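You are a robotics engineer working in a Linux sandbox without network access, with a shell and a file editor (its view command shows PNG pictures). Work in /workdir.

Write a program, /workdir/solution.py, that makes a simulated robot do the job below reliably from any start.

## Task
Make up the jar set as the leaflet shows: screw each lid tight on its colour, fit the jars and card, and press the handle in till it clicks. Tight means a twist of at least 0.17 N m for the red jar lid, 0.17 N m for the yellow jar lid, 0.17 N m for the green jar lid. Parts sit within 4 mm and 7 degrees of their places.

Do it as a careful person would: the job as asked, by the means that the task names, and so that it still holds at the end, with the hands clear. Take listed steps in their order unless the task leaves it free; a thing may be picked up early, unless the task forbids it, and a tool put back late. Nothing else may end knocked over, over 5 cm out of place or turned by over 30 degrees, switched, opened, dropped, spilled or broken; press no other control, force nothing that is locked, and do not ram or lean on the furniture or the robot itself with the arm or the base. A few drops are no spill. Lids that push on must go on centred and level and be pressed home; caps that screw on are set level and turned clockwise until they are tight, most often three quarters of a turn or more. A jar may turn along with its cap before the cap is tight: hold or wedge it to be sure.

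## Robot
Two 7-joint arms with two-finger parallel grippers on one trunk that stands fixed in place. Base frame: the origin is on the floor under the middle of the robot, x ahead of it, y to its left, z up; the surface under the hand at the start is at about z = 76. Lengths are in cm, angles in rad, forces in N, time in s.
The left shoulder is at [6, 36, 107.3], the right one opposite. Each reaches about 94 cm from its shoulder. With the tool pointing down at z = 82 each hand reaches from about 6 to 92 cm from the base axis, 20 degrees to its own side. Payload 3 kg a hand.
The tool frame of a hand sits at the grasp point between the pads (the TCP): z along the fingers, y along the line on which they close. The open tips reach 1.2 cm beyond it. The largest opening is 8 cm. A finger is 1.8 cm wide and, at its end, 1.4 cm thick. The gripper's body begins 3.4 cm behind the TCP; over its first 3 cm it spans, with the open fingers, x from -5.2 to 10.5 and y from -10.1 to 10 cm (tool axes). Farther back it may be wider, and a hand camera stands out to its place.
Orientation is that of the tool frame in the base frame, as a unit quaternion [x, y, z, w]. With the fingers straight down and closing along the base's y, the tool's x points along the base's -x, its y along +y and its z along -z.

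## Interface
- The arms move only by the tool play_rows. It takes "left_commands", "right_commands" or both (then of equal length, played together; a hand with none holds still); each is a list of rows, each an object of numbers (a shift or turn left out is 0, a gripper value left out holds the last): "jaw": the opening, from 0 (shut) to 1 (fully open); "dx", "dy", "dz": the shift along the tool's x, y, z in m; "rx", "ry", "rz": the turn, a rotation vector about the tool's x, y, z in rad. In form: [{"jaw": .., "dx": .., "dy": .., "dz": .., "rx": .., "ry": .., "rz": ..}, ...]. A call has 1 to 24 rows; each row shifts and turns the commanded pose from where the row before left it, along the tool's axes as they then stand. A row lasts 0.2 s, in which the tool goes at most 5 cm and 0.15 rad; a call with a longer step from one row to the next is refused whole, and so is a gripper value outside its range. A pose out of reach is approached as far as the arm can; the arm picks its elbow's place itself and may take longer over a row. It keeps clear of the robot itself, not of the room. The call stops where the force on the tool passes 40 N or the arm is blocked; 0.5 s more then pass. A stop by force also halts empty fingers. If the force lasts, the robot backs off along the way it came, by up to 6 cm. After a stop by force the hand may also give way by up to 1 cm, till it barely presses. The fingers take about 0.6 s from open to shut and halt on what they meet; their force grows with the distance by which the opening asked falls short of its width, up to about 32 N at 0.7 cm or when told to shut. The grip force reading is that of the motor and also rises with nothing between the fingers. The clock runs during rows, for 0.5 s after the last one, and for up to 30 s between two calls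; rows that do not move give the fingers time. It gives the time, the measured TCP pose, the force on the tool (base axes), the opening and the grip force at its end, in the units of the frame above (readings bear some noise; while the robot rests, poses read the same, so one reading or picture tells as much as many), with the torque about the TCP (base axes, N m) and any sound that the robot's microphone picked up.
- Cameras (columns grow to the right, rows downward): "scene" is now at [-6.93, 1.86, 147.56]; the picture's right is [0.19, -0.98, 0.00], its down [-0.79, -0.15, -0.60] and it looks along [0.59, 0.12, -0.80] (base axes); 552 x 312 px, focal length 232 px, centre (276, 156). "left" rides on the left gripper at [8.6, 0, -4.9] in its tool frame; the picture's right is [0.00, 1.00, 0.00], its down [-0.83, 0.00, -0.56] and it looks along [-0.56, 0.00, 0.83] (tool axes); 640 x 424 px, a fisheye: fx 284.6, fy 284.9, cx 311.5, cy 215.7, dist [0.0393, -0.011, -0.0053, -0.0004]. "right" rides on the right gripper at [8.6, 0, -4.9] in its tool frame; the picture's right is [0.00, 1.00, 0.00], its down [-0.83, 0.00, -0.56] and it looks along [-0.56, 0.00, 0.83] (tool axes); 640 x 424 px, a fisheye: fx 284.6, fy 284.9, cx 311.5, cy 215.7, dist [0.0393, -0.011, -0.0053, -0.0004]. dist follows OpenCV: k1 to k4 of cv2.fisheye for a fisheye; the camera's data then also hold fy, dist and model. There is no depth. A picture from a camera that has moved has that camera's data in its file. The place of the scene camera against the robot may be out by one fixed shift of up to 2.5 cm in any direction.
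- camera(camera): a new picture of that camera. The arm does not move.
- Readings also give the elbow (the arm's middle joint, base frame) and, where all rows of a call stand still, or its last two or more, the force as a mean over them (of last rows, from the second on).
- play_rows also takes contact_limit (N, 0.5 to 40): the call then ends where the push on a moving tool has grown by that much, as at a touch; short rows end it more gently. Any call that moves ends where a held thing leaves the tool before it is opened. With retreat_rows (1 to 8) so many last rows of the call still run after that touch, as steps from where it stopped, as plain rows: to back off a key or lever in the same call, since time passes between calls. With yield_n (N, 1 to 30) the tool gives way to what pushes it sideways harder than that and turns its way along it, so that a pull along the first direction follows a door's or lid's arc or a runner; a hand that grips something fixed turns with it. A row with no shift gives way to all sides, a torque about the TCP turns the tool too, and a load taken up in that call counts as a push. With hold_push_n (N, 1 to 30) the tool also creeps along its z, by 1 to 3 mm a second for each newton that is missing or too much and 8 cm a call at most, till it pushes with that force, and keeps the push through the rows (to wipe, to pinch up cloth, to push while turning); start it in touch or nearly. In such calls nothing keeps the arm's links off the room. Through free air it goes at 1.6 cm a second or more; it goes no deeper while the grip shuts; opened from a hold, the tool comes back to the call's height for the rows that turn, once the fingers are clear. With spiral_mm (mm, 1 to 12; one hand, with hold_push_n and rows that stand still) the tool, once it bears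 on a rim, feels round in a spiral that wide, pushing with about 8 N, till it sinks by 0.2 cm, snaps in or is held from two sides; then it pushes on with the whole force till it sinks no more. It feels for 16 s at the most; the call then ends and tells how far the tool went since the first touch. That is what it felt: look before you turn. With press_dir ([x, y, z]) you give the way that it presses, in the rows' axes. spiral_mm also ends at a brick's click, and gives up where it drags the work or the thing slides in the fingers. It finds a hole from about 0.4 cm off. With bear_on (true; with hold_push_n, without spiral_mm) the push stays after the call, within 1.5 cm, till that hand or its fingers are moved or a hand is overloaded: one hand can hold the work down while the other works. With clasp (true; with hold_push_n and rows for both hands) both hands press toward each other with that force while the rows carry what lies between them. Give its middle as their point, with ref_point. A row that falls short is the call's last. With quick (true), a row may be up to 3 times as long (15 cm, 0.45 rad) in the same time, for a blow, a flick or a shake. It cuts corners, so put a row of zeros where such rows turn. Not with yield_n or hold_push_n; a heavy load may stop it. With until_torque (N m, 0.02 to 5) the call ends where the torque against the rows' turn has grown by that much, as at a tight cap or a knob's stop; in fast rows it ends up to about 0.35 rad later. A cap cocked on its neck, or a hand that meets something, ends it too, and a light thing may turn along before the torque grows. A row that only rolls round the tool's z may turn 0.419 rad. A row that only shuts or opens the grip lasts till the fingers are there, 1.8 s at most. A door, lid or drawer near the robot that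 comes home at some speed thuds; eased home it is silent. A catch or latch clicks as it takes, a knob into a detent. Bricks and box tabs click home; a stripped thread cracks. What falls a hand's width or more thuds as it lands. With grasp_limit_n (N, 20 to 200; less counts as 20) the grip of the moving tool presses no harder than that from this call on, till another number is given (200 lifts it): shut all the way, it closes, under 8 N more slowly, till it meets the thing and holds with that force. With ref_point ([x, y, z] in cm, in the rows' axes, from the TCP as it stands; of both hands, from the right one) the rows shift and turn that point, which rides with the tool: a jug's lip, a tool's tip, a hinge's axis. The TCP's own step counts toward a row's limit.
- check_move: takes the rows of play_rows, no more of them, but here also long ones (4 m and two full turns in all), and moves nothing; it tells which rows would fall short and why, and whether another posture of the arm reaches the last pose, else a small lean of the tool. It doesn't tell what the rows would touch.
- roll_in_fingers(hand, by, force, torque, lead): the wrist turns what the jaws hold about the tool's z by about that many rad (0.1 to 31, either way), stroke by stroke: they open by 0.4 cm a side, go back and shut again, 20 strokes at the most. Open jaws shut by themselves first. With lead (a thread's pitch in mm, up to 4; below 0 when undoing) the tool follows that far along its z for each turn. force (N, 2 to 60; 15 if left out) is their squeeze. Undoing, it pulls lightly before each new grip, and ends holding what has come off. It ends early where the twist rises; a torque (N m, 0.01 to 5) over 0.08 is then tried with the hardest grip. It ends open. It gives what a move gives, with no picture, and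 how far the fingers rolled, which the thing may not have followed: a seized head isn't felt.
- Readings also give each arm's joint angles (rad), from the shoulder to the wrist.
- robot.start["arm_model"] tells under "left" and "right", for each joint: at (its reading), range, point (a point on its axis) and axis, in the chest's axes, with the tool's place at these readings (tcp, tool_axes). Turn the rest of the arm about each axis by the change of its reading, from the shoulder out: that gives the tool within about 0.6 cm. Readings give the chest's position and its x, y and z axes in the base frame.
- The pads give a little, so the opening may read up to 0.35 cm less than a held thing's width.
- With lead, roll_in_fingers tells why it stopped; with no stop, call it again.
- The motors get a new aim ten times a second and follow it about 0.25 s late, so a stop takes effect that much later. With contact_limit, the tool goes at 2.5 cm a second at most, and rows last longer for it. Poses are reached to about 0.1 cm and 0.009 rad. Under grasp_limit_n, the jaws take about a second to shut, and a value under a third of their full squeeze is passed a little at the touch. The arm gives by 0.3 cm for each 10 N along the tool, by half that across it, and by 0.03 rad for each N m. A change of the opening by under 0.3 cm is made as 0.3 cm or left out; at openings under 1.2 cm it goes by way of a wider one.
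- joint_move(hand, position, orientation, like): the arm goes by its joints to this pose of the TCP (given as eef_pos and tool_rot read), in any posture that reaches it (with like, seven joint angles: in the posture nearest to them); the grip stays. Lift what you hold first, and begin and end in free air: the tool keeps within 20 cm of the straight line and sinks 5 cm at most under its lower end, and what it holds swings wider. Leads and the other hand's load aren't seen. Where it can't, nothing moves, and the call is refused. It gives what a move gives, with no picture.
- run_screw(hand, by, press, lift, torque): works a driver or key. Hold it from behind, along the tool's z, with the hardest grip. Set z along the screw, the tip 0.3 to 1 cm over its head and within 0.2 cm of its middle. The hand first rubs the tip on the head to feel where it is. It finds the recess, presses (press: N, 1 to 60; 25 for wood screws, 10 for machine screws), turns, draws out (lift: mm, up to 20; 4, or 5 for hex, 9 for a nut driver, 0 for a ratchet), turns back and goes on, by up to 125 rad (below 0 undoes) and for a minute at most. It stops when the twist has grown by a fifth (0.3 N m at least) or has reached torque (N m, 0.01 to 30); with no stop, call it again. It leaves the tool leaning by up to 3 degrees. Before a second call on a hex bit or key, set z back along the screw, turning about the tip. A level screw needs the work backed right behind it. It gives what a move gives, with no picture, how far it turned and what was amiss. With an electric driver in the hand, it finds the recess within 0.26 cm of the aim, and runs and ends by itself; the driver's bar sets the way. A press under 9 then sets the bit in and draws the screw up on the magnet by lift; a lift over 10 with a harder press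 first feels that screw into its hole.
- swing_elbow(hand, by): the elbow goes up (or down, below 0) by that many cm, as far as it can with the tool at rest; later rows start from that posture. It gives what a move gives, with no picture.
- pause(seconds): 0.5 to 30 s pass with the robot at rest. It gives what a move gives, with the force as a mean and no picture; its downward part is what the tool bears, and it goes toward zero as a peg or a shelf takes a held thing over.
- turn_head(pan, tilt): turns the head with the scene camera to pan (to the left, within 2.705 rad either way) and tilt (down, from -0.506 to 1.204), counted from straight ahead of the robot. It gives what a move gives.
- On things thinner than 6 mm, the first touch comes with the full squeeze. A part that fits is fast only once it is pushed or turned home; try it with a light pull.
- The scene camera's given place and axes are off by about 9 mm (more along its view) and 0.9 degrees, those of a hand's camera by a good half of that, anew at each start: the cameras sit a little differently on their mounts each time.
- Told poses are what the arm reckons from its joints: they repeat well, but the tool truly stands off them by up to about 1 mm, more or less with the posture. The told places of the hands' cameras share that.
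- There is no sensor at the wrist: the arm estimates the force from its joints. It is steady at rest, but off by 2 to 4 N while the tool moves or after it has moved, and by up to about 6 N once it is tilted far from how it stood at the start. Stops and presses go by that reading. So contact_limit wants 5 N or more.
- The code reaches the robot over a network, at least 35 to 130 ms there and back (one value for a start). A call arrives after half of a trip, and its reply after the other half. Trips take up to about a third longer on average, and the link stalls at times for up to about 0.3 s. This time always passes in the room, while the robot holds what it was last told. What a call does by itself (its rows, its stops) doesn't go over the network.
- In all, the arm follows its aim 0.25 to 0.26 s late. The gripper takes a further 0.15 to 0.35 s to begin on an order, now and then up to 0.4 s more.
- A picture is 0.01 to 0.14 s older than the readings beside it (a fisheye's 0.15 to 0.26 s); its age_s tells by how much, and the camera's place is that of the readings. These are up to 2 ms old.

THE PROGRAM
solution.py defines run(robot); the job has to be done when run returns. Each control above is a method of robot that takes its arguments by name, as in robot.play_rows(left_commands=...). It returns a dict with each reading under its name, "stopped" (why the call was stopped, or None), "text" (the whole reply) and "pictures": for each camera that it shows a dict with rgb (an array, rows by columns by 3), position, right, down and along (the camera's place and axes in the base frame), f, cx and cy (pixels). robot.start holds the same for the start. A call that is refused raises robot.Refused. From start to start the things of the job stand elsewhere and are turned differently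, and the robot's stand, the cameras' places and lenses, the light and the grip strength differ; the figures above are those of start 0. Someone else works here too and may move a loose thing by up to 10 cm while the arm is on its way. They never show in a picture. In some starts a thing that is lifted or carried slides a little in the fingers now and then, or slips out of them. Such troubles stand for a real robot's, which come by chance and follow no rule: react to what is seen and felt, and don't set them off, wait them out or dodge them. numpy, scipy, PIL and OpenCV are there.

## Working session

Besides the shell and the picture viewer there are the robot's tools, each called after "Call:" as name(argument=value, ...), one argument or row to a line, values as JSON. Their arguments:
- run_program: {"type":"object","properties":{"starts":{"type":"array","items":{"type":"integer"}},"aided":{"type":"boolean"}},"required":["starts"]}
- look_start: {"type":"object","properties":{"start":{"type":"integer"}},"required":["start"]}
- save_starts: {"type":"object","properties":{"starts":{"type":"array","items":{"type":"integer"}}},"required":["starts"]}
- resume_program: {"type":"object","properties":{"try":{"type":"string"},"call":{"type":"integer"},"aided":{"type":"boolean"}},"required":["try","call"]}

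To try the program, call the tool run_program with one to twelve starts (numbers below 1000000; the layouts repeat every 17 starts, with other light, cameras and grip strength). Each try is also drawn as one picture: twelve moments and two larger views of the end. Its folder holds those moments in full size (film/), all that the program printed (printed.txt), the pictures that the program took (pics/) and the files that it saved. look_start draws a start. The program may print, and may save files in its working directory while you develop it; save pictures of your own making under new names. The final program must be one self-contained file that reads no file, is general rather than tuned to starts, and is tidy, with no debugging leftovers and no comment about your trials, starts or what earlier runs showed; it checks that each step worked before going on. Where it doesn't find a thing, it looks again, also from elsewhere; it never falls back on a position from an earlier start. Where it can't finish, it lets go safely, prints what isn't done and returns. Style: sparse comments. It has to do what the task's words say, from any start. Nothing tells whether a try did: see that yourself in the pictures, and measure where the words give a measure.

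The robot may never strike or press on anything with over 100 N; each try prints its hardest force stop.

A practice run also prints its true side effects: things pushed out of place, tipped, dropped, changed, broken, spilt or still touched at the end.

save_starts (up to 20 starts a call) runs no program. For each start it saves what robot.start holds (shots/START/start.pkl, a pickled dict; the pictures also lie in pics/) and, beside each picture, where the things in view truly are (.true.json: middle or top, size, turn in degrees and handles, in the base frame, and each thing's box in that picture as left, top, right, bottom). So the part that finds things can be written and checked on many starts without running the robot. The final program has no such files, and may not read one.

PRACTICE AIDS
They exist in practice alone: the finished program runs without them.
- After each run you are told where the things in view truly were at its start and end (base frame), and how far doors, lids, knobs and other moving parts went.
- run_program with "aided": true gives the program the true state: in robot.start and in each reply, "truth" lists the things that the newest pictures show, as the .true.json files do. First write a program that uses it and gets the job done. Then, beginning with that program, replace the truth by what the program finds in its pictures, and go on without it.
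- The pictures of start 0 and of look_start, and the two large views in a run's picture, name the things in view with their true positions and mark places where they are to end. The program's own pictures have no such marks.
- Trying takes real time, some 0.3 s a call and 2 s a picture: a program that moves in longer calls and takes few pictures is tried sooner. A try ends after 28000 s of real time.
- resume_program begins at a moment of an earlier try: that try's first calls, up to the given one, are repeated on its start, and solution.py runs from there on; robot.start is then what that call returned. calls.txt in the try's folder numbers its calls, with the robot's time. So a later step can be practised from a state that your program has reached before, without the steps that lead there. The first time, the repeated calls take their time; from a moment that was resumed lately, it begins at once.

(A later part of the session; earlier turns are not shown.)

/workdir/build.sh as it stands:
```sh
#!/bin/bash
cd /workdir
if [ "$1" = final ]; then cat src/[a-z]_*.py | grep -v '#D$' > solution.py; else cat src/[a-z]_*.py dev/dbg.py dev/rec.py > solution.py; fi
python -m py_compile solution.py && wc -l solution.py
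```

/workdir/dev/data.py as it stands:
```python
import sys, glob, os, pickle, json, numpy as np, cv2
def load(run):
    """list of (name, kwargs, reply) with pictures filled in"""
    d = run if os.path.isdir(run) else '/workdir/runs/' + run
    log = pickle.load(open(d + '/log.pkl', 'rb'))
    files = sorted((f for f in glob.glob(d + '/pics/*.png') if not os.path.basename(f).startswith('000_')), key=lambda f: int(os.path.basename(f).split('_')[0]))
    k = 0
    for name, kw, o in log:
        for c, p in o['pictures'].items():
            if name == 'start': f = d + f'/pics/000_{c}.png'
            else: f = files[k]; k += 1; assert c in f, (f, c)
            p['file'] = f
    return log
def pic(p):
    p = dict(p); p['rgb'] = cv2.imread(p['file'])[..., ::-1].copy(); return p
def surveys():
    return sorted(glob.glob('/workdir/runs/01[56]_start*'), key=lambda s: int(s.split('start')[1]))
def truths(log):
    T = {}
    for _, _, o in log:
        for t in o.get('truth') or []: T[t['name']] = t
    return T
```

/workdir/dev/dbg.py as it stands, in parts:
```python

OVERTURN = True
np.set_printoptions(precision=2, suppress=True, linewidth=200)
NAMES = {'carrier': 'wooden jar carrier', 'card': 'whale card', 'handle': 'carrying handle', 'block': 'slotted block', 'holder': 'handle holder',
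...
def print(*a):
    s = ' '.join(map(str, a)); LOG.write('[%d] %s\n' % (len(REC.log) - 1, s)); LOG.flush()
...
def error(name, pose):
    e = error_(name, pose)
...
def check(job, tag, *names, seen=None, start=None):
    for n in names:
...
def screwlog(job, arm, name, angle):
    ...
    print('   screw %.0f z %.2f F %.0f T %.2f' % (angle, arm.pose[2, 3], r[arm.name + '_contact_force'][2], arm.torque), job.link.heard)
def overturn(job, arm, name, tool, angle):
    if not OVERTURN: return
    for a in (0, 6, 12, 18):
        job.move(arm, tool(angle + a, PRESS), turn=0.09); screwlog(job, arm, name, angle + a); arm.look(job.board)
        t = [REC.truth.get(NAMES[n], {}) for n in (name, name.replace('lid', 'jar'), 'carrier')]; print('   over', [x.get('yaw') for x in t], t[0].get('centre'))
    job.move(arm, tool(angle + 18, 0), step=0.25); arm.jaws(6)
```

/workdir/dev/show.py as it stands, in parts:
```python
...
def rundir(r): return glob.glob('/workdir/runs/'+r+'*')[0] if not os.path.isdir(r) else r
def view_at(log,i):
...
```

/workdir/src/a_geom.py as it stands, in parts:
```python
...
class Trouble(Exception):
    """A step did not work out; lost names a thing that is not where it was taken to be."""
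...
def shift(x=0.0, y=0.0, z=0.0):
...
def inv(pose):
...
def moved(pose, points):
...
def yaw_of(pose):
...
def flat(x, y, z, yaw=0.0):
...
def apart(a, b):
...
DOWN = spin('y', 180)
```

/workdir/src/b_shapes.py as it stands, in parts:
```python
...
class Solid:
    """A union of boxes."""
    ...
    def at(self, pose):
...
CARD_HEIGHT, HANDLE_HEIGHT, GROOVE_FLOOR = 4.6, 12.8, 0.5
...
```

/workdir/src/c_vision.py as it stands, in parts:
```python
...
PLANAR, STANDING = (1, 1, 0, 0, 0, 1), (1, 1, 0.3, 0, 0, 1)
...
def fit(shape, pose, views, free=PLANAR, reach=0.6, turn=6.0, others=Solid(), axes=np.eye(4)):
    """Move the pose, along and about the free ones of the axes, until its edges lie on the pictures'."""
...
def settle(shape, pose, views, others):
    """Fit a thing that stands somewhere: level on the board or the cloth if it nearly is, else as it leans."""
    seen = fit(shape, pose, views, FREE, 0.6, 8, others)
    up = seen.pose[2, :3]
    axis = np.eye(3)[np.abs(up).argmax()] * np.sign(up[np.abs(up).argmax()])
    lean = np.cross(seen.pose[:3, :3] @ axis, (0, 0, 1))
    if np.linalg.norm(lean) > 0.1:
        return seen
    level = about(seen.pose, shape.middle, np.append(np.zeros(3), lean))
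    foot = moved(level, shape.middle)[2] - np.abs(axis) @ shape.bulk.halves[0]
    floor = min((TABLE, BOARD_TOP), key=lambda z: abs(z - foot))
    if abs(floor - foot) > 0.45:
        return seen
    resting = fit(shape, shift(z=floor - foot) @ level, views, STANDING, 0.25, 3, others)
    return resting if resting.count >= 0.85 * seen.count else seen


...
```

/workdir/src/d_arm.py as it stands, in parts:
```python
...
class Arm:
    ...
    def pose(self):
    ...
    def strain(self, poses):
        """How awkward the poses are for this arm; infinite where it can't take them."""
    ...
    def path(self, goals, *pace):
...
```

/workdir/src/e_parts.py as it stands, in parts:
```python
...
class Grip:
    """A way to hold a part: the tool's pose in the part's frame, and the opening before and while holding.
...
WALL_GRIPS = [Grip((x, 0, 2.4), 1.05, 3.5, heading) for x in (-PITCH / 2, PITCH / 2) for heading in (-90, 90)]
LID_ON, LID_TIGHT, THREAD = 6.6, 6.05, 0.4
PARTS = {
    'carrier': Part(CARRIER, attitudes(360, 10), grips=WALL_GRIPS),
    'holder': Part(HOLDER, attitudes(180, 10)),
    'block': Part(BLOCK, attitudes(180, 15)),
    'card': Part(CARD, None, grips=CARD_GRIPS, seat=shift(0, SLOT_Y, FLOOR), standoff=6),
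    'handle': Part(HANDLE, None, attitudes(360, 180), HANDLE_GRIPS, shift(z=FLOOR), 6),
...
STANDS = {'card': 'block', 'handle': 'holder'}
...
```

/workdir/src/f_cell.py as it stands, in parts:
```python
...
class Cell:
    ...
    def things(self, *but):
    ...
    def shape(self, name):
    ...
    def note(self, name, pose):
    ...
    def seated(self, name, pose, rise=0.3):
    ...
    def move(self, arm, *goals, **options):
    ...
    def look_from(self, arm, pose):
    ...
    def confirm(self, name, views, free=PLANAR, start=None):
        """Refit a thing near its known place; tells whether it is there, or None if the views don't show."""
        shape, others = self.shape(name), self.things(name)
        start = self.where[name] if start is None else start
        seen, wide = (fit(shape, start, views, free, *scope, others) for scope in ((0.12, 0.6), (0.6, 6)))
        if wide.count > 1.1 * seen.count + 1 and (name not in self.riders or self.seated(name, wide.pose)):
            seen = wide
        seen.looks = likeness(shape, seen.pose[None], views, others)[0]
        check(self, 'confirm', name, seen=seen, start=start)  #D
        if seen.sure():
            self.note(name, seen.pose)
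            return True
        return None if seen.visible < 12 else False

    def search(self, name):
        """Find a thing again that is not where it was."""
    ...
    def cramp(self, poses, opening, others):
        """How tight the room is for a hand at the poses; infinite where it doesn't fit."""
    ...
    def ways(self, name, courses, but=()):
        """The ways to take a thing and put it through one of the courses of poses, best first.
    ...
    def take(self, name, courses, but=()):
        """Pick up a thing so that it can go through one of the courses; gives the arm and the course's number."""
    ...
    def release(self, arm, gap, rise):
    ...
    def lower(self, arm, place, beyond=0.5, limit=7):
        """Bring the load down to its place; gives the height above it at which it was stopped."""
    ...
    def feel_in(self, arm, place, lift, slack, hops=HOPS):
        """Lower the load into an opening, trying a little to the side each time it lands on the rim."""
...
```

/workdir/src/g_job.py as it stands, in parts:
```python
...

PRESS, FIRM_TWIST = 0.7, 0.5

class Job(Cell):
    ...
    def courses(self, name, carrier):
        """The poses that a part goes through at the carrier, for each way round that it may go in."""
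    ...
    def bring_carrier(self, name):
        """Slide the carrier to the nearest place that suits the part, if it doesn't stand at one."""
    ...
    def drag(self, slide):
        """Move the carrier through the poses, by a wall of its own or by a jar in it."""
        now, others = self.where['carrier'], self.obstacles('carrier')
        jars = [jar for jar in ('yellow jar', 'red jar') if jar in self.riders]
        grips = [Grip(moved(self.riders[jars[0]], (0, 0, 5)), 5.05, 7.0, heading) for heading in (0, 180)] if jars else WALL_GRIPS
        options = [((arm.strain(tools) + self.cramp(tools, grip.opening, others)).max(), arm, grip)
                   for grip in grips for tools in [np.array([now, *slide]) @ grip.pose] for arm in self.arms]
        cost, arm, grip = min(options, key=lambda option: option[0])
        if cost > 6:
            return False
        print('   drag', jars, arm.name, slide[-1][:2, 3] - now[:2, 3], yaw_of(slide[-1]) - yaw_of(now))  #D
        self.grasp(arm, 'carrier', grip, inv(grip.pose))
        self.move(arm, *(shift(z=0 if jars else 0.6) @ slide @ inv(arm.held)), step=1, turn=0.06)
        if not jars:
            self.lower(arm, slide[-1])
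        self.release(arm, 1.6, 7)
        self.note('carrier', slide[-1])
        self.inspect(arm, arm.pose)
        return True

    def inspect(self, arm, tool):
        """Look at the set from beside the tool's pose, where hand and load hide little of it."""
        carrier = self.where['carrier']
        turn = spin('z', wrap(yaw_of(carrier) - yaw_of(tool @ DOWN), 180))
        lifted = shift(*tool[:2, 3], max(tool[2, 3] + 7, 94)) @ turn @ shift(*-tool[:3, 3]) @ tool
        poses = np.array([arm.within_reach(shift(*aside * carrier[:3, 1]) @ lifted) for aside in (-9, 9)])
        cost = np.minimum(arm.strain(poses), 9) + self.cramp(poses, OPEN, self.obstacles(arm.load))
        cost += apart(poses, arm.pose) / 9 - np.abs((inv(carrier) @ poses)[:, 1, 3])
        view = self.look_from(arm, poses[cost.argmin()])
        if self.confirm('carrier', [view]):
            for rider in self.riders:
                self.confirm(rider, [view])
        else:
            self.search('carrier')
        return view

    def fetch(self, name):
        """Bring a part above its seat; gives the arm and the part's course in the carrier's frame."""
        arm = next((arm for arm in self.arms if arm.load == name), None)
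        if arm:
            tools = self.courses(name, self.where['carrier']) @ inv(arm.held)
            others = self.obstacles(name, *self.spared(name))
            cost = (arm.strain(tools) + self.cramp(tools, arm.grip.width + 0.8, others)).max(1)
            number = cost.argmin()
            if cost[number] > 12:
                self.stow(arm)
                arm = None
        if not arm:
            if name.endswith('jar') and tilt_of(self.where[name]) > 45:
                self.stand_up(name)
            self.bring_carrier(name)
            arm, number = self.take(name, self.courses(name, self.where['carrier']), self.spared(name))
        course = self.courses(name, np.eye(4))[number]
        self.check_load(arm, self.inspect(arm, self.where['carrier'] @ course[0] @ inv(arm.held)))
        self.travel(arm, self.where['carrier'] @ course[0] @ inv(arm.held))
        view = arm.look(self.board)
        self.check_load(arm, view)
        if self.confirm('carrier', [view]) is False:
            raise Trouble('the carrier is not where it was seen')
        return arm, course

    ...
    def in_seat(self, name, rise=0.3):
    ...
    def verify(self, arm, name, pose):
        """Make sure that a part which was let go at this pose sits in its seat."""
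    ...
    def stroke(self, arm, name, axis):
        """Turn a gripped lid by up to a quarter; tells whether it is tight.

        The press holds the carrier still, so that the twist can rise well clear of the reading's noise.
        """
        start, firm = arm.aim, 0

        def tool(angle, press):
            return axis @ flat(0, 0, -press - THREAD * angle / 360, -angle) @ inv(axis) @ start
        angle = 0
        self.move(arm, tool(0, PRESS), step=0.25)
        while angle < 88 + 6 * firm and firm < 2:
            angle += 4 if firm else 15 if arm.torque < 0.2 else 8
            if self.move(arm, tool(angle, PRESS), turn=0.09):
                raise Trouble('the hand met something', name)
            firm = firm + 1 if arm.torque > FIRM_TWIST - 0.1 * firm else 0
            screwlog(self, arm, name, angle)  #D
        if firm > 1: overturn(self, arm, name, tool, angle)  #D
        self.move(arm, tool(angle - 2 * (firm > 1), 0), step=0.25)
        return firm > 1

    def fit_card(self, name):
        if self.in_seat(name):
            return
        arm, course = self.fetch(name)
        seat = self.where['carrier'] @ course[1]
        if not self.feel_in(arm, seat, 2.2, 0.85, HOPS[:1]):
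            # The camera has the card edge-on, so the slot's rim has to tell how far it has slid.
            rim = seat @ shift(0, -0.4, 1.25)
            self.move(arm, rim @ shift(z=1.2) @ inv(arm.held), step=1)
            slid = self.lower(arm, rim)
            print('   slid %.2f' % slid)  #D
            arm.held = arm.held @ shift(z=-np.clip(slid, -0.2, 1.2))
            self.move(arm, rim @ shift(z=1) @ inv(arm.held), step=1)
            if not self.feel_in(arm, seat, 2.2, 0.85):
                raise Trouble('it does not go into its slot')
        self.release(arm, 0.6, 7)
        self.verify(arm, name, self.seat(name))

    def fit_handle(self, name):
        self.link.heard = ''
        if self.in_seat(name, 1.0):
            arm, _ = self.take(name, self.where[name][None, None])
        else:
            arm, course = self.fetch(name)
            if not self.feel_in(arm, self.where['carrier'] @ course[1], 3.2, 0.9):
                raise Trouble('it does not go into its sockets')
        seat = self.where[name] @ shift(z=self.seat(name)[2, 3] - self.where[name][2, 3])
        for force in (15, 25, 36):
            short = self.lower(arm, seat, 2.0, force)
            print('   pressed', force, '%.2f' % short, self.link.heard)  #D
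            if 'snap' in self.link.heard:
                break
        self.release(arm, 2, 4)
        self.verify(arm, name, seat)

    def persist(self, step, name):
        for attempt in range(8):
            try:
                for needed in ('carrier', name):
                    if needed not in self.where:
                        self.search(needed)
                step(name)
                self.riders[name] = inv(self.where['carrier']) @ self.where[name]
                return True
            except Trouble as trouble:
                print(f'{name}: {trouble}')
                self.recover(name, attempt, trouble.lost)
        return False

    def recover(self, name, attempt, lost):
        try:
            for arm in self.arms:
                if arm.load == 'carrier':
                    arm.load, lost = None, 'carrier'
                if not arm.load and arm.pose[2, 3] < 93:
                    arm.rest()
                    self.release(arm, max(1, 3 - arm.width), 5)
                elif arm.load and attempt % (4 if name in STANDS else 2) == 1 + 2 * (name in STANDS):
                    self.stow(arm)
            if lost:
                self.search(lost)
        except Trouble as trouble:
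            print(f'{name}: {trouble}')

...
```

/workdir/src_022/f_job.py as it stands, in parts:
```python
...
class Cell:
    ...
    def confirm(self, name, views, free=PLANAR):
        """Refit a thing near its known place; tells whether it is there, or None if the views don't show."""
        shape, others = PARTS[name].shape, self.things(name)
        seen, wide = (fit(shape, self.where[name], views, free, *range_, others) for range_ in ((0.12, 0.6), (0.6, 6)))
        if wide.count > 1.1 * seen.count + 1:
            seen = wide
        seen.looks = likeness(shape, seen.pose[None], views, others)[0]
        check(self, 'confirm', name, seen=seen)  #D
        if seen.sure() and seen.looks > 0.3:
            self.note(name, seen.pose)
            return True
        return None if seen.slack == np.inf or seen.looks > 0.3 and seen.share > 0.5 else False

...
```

View /workdir/tmp/a.png

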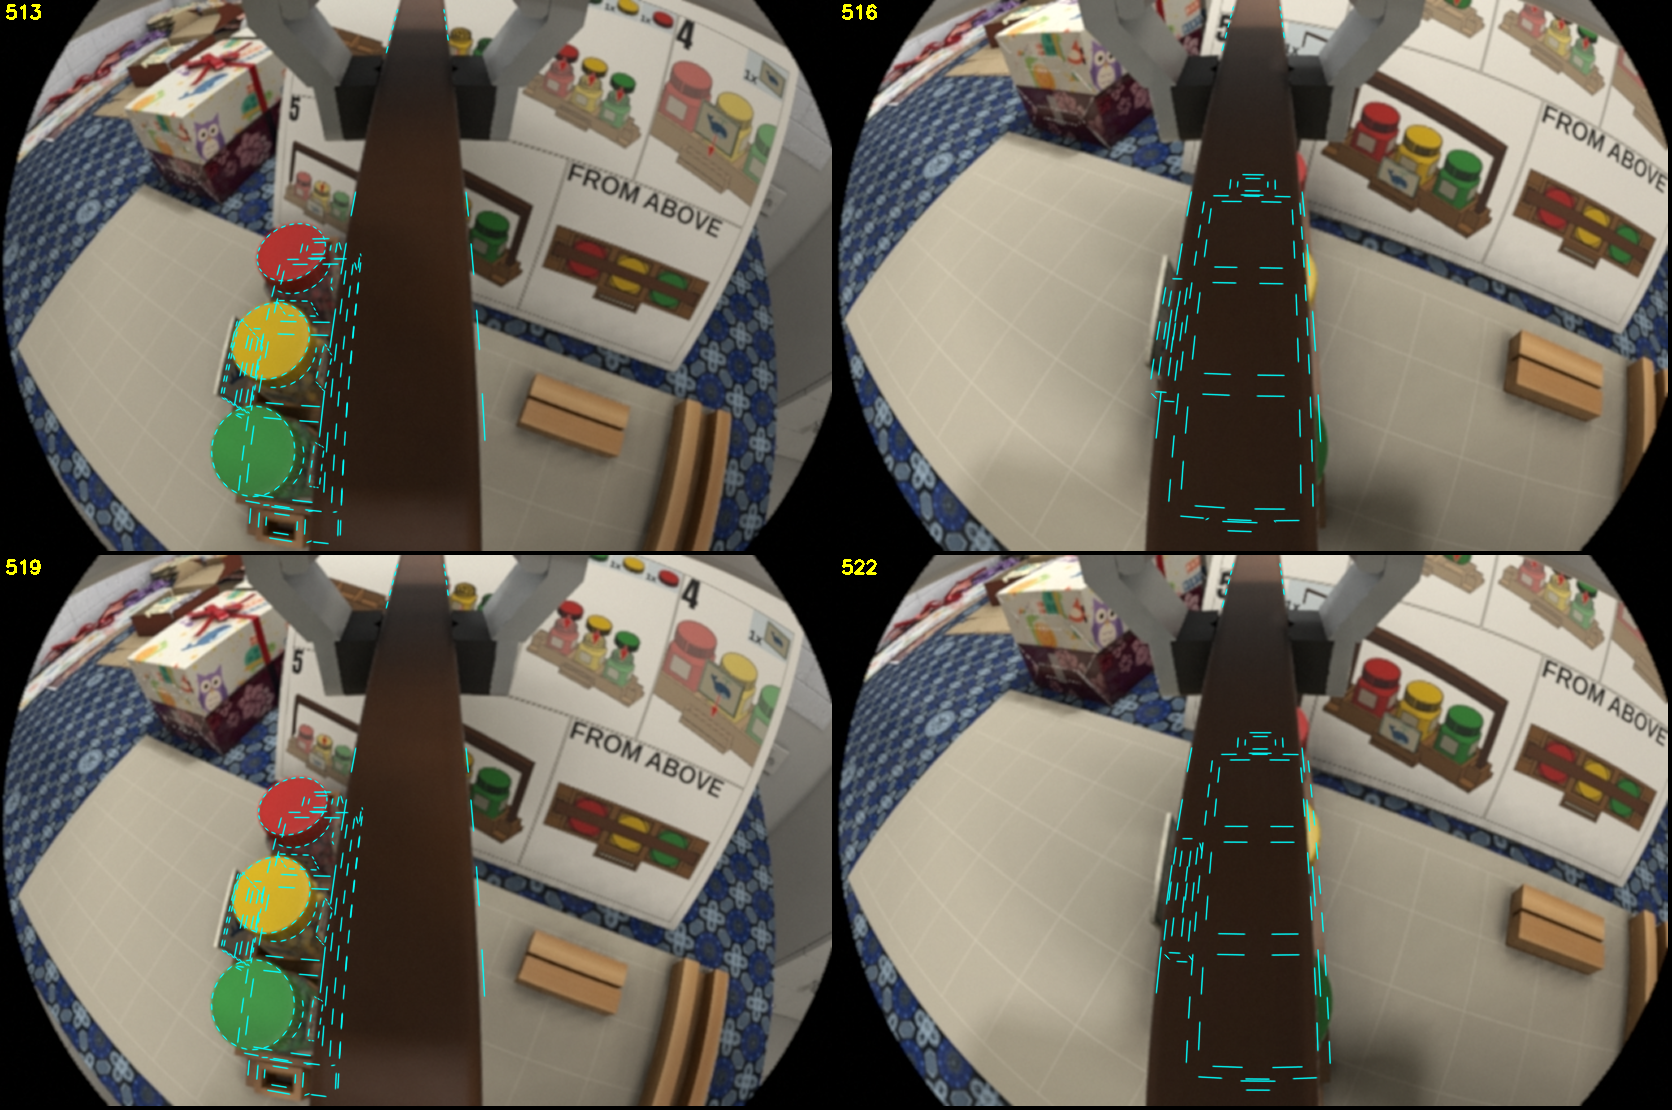

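```bash
cd /workdir; cp -r src src_023; python - <<'EOF'
import re
def sub(f,a,b,n=1):
    s=open(f).read(); assert s.count(a)>=1,(f,a); open(f,'w').write(s.replace(a,b) if n==0 else s.replace(a,b,n))
V,C,J='src/c_vision.py','src/f_cell.py','src/g_job.py'
sub(V,"""    resting = fit(shape, shift(z=floor - foot) @ level, views, STANDING, 0.25, 3, others)
    return resting if resting.count >= 0.85 * seen.count else seen
""","""    standing, resting = (fit(shape, shift(z=floor - foot) @ level, views, free, 0.25, 3, others)
                         for free in (STANDING, PLANAR))
    return resting if standing.count >= 0.85 * seen.count else seen
""")
sub(C,"""        if wide.count > 1.1 * seen.count + 1 and (name not in self.riders or self.seated(name, wide.pose)):
""","""        if wide.count > 1.1 * seen.count + 1:
""")
sub(C,"""        return None if seen.visible < 12 else False
""","""        return None if seen.visible < max(12, len(shape.edges) / 16) else False

    def refit_riders(self, views):
        \"\"\"See where the fitted parts stand within the play of their seats.\"\"\"
        for name in self.riders:
            start = self.where[name].copy()
            start[:3, 3] = self.seat(name)[:3, 3]
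            seen = fit(PARTS[name].shape, start, views, PLANAR, 0.14, 2.5, self.things(name))
            check(self, 'refit', name, seen=seen, start=self.where[name])  #D
            if seen.count >= 9 and seen.share > 0.6 and apart(seen.pose, start) < 0.3:
                self.note(name, seen.pose)
""")
sub(J,"PRESS, FIRM_TWIST = 0.7, 0.5","PRESS, LOOSE_TWIST, FIRM_EXCESS = 0.7, 0.23, 0.45")
sub(J,"""        jars = [jar for jar in ('yellow jar', 'red jar') if jar in self.riders]
        grips = [Grip(moved(self.riders[jars[0]], (0, 0, 5)), 5.05, 7.0, heading) for heading in (0, 180)] if jars else WALL_GRIPS
        options = [((arm.strain(tools) + self.cramp(tools, grip.opening, others)).max(), arm, grip)
""","""        jars = [inside for name, inside in self.riders.items()
                if name.endswith('jar') and not (name == 'yellow jar' and 'card' in self.riders)]
        grips = [Grip(moved(jar, (0, 0, 5)), 5.05, 7.0, heading, cost=abs(jar[0, 3]) / 6)
                 for jar in jars for heading in (0, 180)] or WALL_GRIPS
        options = [((arm.strain(tools) + self.cramp(tools, grip.opening, others)).max() + grip.cost, arm, grip)
""")
sub(J,"        if cost > 6:\n","        if cost > 7:\n")
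sub(J,"print('   drag', jars,","print('   drag', grip.pose[0, 3],")
sub(J,"""    def inspect(self, arm, tool):
        \"\"\"Look at the set from beside the tool's pose, where hand and load hide little of it.\"\"\"
""","""    def inspect(self, arm, tool, sides=1):
        \"\"\"Look at the set from beside the tool's pose, where hand and load hide little of it.\"\"\"
""")
sub(J,"""        view = self.look_from(arm, poses[cost.argmin()])
        if self.confirm('carrier', [view]):
            for rider in self.riders:
                self.confirm(rider, [view])
        else:
            self.search('carrier')
        return view
""","""        views = [self.look_from(arm, pose) for pose in poses[np.argsort(cost)[:sides]]]
        if not self.confirm('carrier', views):
            self.search('carrier')
        else:
            self.refit_riders(views)
        return views[-1]
""")
sub(J,"""            self.bring_carrier(name)
            arm, number""","""            self.bring_carrier(name)
            if name == 'handle':
                # Once held, the handle hides the sockets.
                _, arm, grip, _, number = self.ways(name, self.courses(name, self.where['carrier']))[0]
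                self.inspect(arm, shift(z=-3) @ self.courses(name, self.where['carrier'])[number, 1] @ grip.pose, 2)
            arm, number""")
s=open(J).read()
a=s.index("        start, firm = arm.aim, 0"); b=s.index("    def fit_card")
s=s[:a]+'''        start, angle, excess = arm.aim, 0, 0.0

        def tool(angle, press):
            return axis @ flat(0, 0, -press - THREAD * angle / 360, -angle) @ inv(axis) @ start
        self.move(arm, tool(0, PRESS), step=0.25)
        while excess < FIRM_EXCESS and angle < (100 if excess else 88):
            angle += 4 if excess else 15
            if self.move(arm, tool(angle, PRESS), turn=0.09):
                raise Trouble('the hand met something', name)
            excess = max(excess + arm.torque - LOOSE_TWIST, 0)
            screwlog(self, arm, name, angle)  #D
        tight = excess >= FIRM_EXCESS
        self.move(arm, tool(angle - 2 * tight, 0), step=0.25)
        return tight

'''+s[b:]
a=s.index("    def fit_handle"); b=s.index("    def persist")
s=s[:a]+'''    def fit_handle(self, name):
        if self.in_seat(name, 1.0):
            arm, _ = self.take(name, self.where[name][None, None])
        else:
            self.link.heard = ''
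            arm, course = self.fetch(name)
            if not self.feel_in(arm, self.where['carrier'] @ course[1], 3.2, 0.9):
                raise Trouble('it does not go into its sockets')
        seat = shift(z=self.seat(name)[2, 3] - self.where[name][2, 3]) @ self.where[name]
        for force in (15, 25, 36):
            if 'snap' not in self.link.heard:
                short = self.lower(arm, seat, 2.0, force)
                print('   pressed', force, '%.2f' % short, self.link.heard)  #D
        self.release(arm, 2, 4)
        if 'snap' not in self.link.heard:
            top = seat @ shift(z=HANDLE_HEIGHT + 1.2) @ flat(0, 0, 0, yaw_of(inv(seat) @ arm.aim @ DOWN)) @ DOWN
            self.move(arm, shift(z=1.5) @ top, opening=0)
            self.move(arm, shift(z=-2.2) @ top, step=0.3, contact_limit=40)
            self.release(arm, 2, 3)
        self.verify(arm, name, seat)
        if 'snap' not in self.link.heard:
            raise Trouble('it has not clicked')

'''+s[b:]
s=s.replace("for attempt in range(8):","for attempt in range(12):").replace("elif arm.load and attempt % (4 if name in STANDS else 2) == 1 + 2 * (name in STANDS):","elif arm.load and attempt % 3 == 2:")
open(J,'w').write(s)
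s=open('dev/dbg.py').read(); s=s[:s.index('def overturn')].replace('OVERTURN = True\n',''); open('dev/dbg.py','w').write(s)
EOF
./build.sh; python - <<'EOF'
import sys; sys.path.insert(0,'/workdir/dev')
from show import *
print({k:len(p.shape.edges) for k,p in PARTS.items()})
rows=[]
for r in ('023_start0','023_start5','022_start5','022_start0','022_start1','021','020'):
    log=load(rundir(r)); T={}
    for i,(n,kw,o) in enumerate(log):
        for t in o.get('truth') or []: T[t['name']]=t
        if n!='camera': continue
        cs=[x for x in o.get('notes',[]) if x[0]=='confirm' and x[1]=='carrier']
        if not cs: continue
        car=cs[0][3]
        if np.abs(error('carrier',car,T)[:2]).max()>0.5: continue
        v=None
        for x in o['notes']:
            if x[0]=='confirm' and 'jar' in x[1]:
                name,was,got,where=x[1:5]; v=v or view_at(log,i)
                if np.abs(error(name,was,T)[:2]).max()>1: continue
                st=was.copy(); st[:3,3]=(flat(car[0,3],car[1,3],76.9,yaw_of(car))@PARTS[name].seat)[:3,3]
                oth=sum((PARTS[k].shape.bulk.at(p) for k,p in where.items() if k!=name),Solid())
                f=fit(PARTS[name].shape,st,[v],PLANAR,0.14,2.5,oth)
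                ok=f.count>=9 and f.share>0.6 and apart(f.pose,st)<0.3
                e0,e1,e2=error(name,st,T),error(name,got,T),error(name,f.pose,T)
                rows.append((np.hypot(*e0[:2]),np.hypot(*e1[:2]),np.hypot(*e2[:2]),ok))
                if max(rows[-1][1:3])>0.16: print(r,i,name,'seat',e0[:2],'old',e1[:2],'new',e2[[0,1,3]],f.count,'%.2f'%f.share,ok)
R=np.array(rows); print(len(R),R[:,3].mean(),np.sqrt((R[R[:,3]>0,:3]**2).mean(0)))
EOF
```

```text
1523 solution.py
{'carrier': 164, 'holder': 94, 'block': 44, 'card': 52, 'handle': 184, 'red jar': 48, 'red lid': 48, 'yellow jar': 48, 'yellow lid': 48, 'green jar': 48, 'green lid': 48}
023_start0 376 yellow jar seat [0.13 0.17] old [0.16 0.09] new [0.14 0.1  3.  ] 7 0.88 False
023_start0 485 red jar seat [ 0.19 -0.05] old [ 0.2  -0.02] new [0.13 0.05 1.57] 12 1.00 True
023_start0 485 green jar seat [0.25 0.06] old [ 0.14 -0.08] new [0.19 0.05 1.87] 10 0.83 True
023_start0 497 red jar seat [0.15 0.05] old [0.16 0.08] new [0.09 0.15 1.4 ] 12 1.00 True
023_start0 497 green jar seat [0.21 0.18] old [-0.01 -0.01] new [0.14 0.17 1.73] 11 0.92 True
023_start0 513 red jar seat [0.08 0.18] old [0.08 0.21] new [0.08 0.18 3.16] 0 0.00 False
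023_start0 513 yellow jar seat [0.14 0.13] old [-0.09  0.06] new [ 0.14  0.13 -1.14] 0 0.00 False
023_start0 513 green jar seat [0.19 0.18] old [-0.02 -0.01] new [0.19 0.18 0.85] 0 0.00 False
023_start0 519 red jar seat [0.09 0.12] old [0.09 0.15] new [0.09 0.12 3.14] 0 0.00 False
023_start0 519 yellow jar seat [0.15 0.07] old [-0.08 -0.  ] new [ 0.15  0.07 -1.16] 0 0.00 False
023_start0 519 green jar seat [0.2  0.12] old [-0.02 -0.06] new [0.2  0.12 0.82] 0 0.00 False
023_start0 552 red jar seat [0.14 0.13] old [0.15 0.1 ] new [ 0.09  0.09 -0.85] 6 0.55 False
023_start0 552 yellow jar seat [0.19 0.1 ] old [0.04 0.04] new [ 0.16  0.04 -2.98] 8 0.89 False
023_start5 425 green jar seat [-0.11 -0.03] old [-0.5   0.01] new [-0.04 -0.01 -0.98] 9 0.47 False
023_start5 476 red jar seat [ 0.08 -0.1 ] old [ 0.09 -0.14] new [ 0.04 -0.1  -0.25] 10 1.00 True
023_start5 476 green jar seat [-0.11  0.03] old [-0.37 -0.07] new [-0.35 -0.08 -1.73] 8 0.67 False
023_start5 591 yellow jar seat [-0.09 -0.07] old [-0.09 -0.08] new [-0.06 -0.16 -2.83] 8 0.89 False
022_start5 207 yellow jar seat [-0.09 -0.03] old [-0.52 -0.04] new [ 0.   -0.03 -1.38] 10 0.59 False
022_start5 218 yellow jar seat [-0.08 -0.03] old [-0.51 -0.05] new [-0.   -0.03 -1.71] 9 0.53 False
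022_start5 318 green jar seat [-0.09  0.01] old [-0.54  0.11] new [ 0.01 -0.01 -1.16] 8 0.47 False
022_start5 329 green jar seat [-0.08  0.01] old [-0.51  0.08] new [ 0.02 -0.04 -2.01] 9 0.53 False
022_start5 356 green jar seat [-0.12 -0.01] old [-0.55  0.07] new [-0.01 -0.05 -1.59] 10 0.59 False
022_start5 367 green jar seat [-0.07 -0.02] old [-0.48  0.05] new [ 0.01 -0.05 -1.32] 10 0.59 False
022_start5 394 green jar seat [-0.1  -0.03] old [-0.51  0.02] new [-0.   -0.05 -1.08] 9 0.53 False
97 0.6494845360824743 [0.11 0.09 0.09]
```

```bash
cd /workdir; sed -i 's/seen.count >= 9 and seen.share > 0.6 and apart/seen.count >= 9 and seen.share > 0.45 and apart/' src/f_cell.py; ./build.sh; cat dev/mock.py | head -60; (time python dev/mock.py 0 1 5 8) 2>&1 | tail -20
```

```text
1523 solution.py
import sys,glob,time,pickle; sys.path.insert(0,'/workdir/dev')
import data
for f in sorted(glob.glob('/workdir/src/[a-z]_*.py')): exec(compile(open(f).read(),f,'exec'))
np.set_printoptions(precision=1,suppress=True)
check=screwlog=overturn=lambda *a,**k:None
OUT=[]; _p=print
def print(*a): OUT.append(' '.join(map(str,a)).strip())
class Fake:
    class Refused(Exception): pass
    def __init__(s,start):
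        s.start=start; s.r=dict(start); s.r['text']=''; s.r['stopped']=None; s.n=0
    def play_rows(s,**k):
        s.n+=1
        for h in('left','right'):
            for r in k.get(h+'_commands',[]):
                v=np.array([r.get(a,0) for a in('dx','dy','dz','rx','ry','rz')])*(100,100,100,1,1,1)
                assert np.linalg.norm(v[:3])<=5 and np.linalg.norm(v[3:])<=.15,v
                T=shift(*s.r[h+'_eef_pos']); T[:3,:3]=Rotation.from_quat(s.r[h+'_tool_rot']).as_matrix(); T=T@motion(v)
                s.r[h+'_eef_pos']=T[:3,3]; s.r[h+'_tool_rot']=Rotation.from_matrix(T[:3,:3]).as_quat()
                if 'jaw' in r: s.r[h+'_grip_width']=max(r['jaw']*8,s.expect(T))
        return dict(s.r)
    def pause(s,**k): s.n+=1; return dict(s.r)
    def check_move(s,**k): return {'text':'','every row is in reach':1}
Arm.look=lambda s,b:None
CNT=[0]
def _tq(s):
    CNT[0]+=1; return 0.6 if CNT[0]%70>62 else 0
Arm.torque=property(_tq)
class M(Job):
    def survey(s):
        T=s.T; b=T['beige work board']; s.board=flat(*b['centre'][:2],76.9,b['yaw']+90)
        def P(n,mid):
            t=T[n]; return shift(*t['centre'])@spin('y',-t['tilt'] if t['tilt']<45 else 0)@spin('z',t['yaw'])@spin('x',90 if t['tilt']>45 else 0)@shift(*-np.array(mid))
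        s.where={'carrier':P('wooden jar carrier',(0,-.91,1.5)),'holder':P('handle holder',(0,0,1.05)),'block':P('slotted block',(0,0,.85)),'card':P('whale card',(0,0,2.3)),'handle':P('carrying handle',(0,0,6.4))}
        for c in COLOURS: s.where[c+' jar']=P(c+' sweet jar',(0,0,3.65)); s.where[c+' lid']=P(c+' jar lid',(0,0,.8))
        s.k=0
    def confirm(s,name,*a,**k):
        return True
    def check_load(s,*a): pass
    def lower(s,arm,place,*a):
        s.move(arm,place@inv(arm.held)); return 0
if __name__=='__main__':
  for r in data.surveys():
    n=int(r.split('start')[1])
    if len(sys.argv)>1 and str(n) not in sys.argv[1:]: continue
    t0=time.time(); st=pickle.load(open(f'/workdir/shots/{n}/start.pkl','rb')); f=Fake(st); j=M(f); j.T=data.truths(data.load(r))
    def expect(T):
        for nm,p in j.where.items():
            q=moved(inv(p),T[:3,3])
            if 'lid' in nm and np.linalg.norm(q-(0,0,1.6))<.7: return 4.95
        for nm,p in j.where.items():
            for g in PARTS[nm].grips:
                if apart(p@g.pose,T)<.5 and not (nm=='carrier' and j.riders): return g.width
        return 0
    f.expect=expect; OUT.clear(); j.work()
    _p(n,'%.0fs %d calls'%(time.time()-t0,f.n),'; '.join(o.replace('way ','').replace('twist ','').replace('grip ','g').replace('left','L').replace('right','R') for o in OUT if not o.startswith(('short','pressed'))))
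                  ~~~~~~~~~~^^^^^^
  File "/workdir/src/g_job.py", line 118, in fetch
    self.check_load(arm, self.inspect(arm, self.where['carrier'] @ course[0] @ inv(arm.held)))
                         ~~~~~~~~~~~~^^^^^^^^^^^^^^^^^^^^^^^^^^^^^^^^^^^^^^^^^^^^^^^^^^^^^^^^
  File "/workdir/src/g_job.py", line 94, in inspect
    self.refit_riders(views)
    ~~~~~~~~~~~~~~~~~^^^^^^^
  File "/workdir/src/f_cell.py", line 168, in refit_riders
    seen = fit(PARTS[name].shape, start, views, PLANAR, 0.14, 2.5, self.things(name))
  File "/workdir/src/c_vision.py", line 233, in fit
    edges = [Edges(shape, pose, view, 1.6 * reach * narrow + 0.1, others) for view in views]
             ~~~~~^^^^^^^^^^^^^^^^^^^^^^^^^^^^^^^^^^^^^^^^^^^^^^^^^^^^^^^
  File "/workdir/src/c_vision.py", line 151, in __init__
    uv = view.project(points)
         ^^^^^^^^^^^^
AttributeError: 'NoneType' object has no attribute 'project'

real	0m0.910s
user	0m0.931s
sys	0m0.087s
```

```bash
cd /workdir; (time python dev/resurvey.py 016_start1 023) 2>&1 | tail -30 | cut -c1-200
```

```text
016_start10 12s missing [] worst 0.15 ['card 0.60/71/0.84', 'handle 0.70/236/0.97'] card yaw -90
016_start11 13s missing [] worst 0.12 ['card 0.70/83/0.86', 'handle 0.81/290/0.97'] card yaw -90
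016_start12 13s missing [] worst 0.14 ['card 0.66/77/0.88', 'handle 0.79/292/0.96'] card yaw -89
016_start13 11s missing [] worst 0.10 ['card 0.70/81/0.89', 'handle 0.78/237/0.98'] card yaw -90
023_start0 13s missing [] worst 0.31 ['card 0.54/64/0.79', 'handle 0.68/272/0.92'] card yaw -90
023_start5 12s missing [] worst 0.18 ['card 0.68/78/0.90', 'handle 0.85/297/0.98'] card yaw -90

real	1m16.438s
user	2m4.823s
sys	0m1.799s
```

```bash
cd /workdir; sed -i 's/    def check_load(s,\*a): pass/    def check_load(s,*a): pass\n    def refit_riders(s,*a): pass/; s/s.move(arm,place@inv(arm.held)); return 0/s.move(arm,place@inv(arm.held)); s.link.heard="snap"; return 0/' dev/mock.py; (time python dev/mock.py 0 1 5 8 9) 2>&1 | tail -20 | cut -c1-420
```

```text
0 1s 292 calls red jar L 0.8 g0 -52 -21; yellow jar L 0.8 g0 28 -15; green jar L 0.9 g0 31 -9; red lid R 1.3 g0 64 44; yellow lid L 1.0 g0 50 30; green lid R 1.0 g0 49 52; card L 0.6 g0 -3 -9; handle R 0.9 g0 -59 3
1 3s 298 calls red jar L 1.1 g0 58 58; yellow jar L 1.1 g0 46 60; green jar L 2.0 g11 28 79; red lid L 1.6 g0 93 103; yellow lid L 1.3 g0 96 105; green lid L 0.9 g0 110 106; drag 0.0 L [  0. -12.] 49.99999999999997; card R 2.0 g12 25 -37; handle R 1.7 g0 -57 -30
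5 1s 327 calls red jar L 0.6 g5 117 71; red jar L 0.8 g0 -25 -33; yellow jar L 1.3 g0 -2 56; green jar L 1.4 g0 88 55; red lid L 1.2 g0 100 102; yellow lid L 1.3 g0 96 101; green lid L 1.5 g0 97 100; drag 0.0 L [-3.  0.] 0.0; card R 2.5 g16 -157 -86; drag -6.549999999999997 L [ 0. -4.] 0.0; handle R 2.7 g1 -63 -91
8 1s 286 calls red jar L 1.1 g0 -29 -25; yellow jar L 1.5 g0 49 -20; green jar L 2.9 g0 -21 -16; red lid L 1.5 g0 19 20; yellow lid L 1.2 g0 25 25; green lid R 2.0 g0 4 63; card R 0.9 g12 29 9; handle R 3.4 g1 -53 16
9 3s 336 calls red jar L 1.2 g0 -14 -27; yellow jar L 1.1 g0 -23 -22; drag 8.881784197001252e-16 L [ 0. 16.] -25.000000000000014; green jar L 2.9 g3 70 135; drag 8.881784197001252e-16 L [-3.  0.] 0.0; red lid L 1.4 g0 -74 -19; yellow lid L 1.1 g0 -5 -14; green lid L 1.3 g0 -8 -8; drag 8.881784197001252e-16 L [-3. -4.] 25.0; card R 2.6 g12 27 -2; drag -6.55 L [-3. -4.] -1.4210854715202004e-14; handle R 2.3 g1 -55 6

real	0m8.976s
user	0m8.892s
sys	0m0.167s
```

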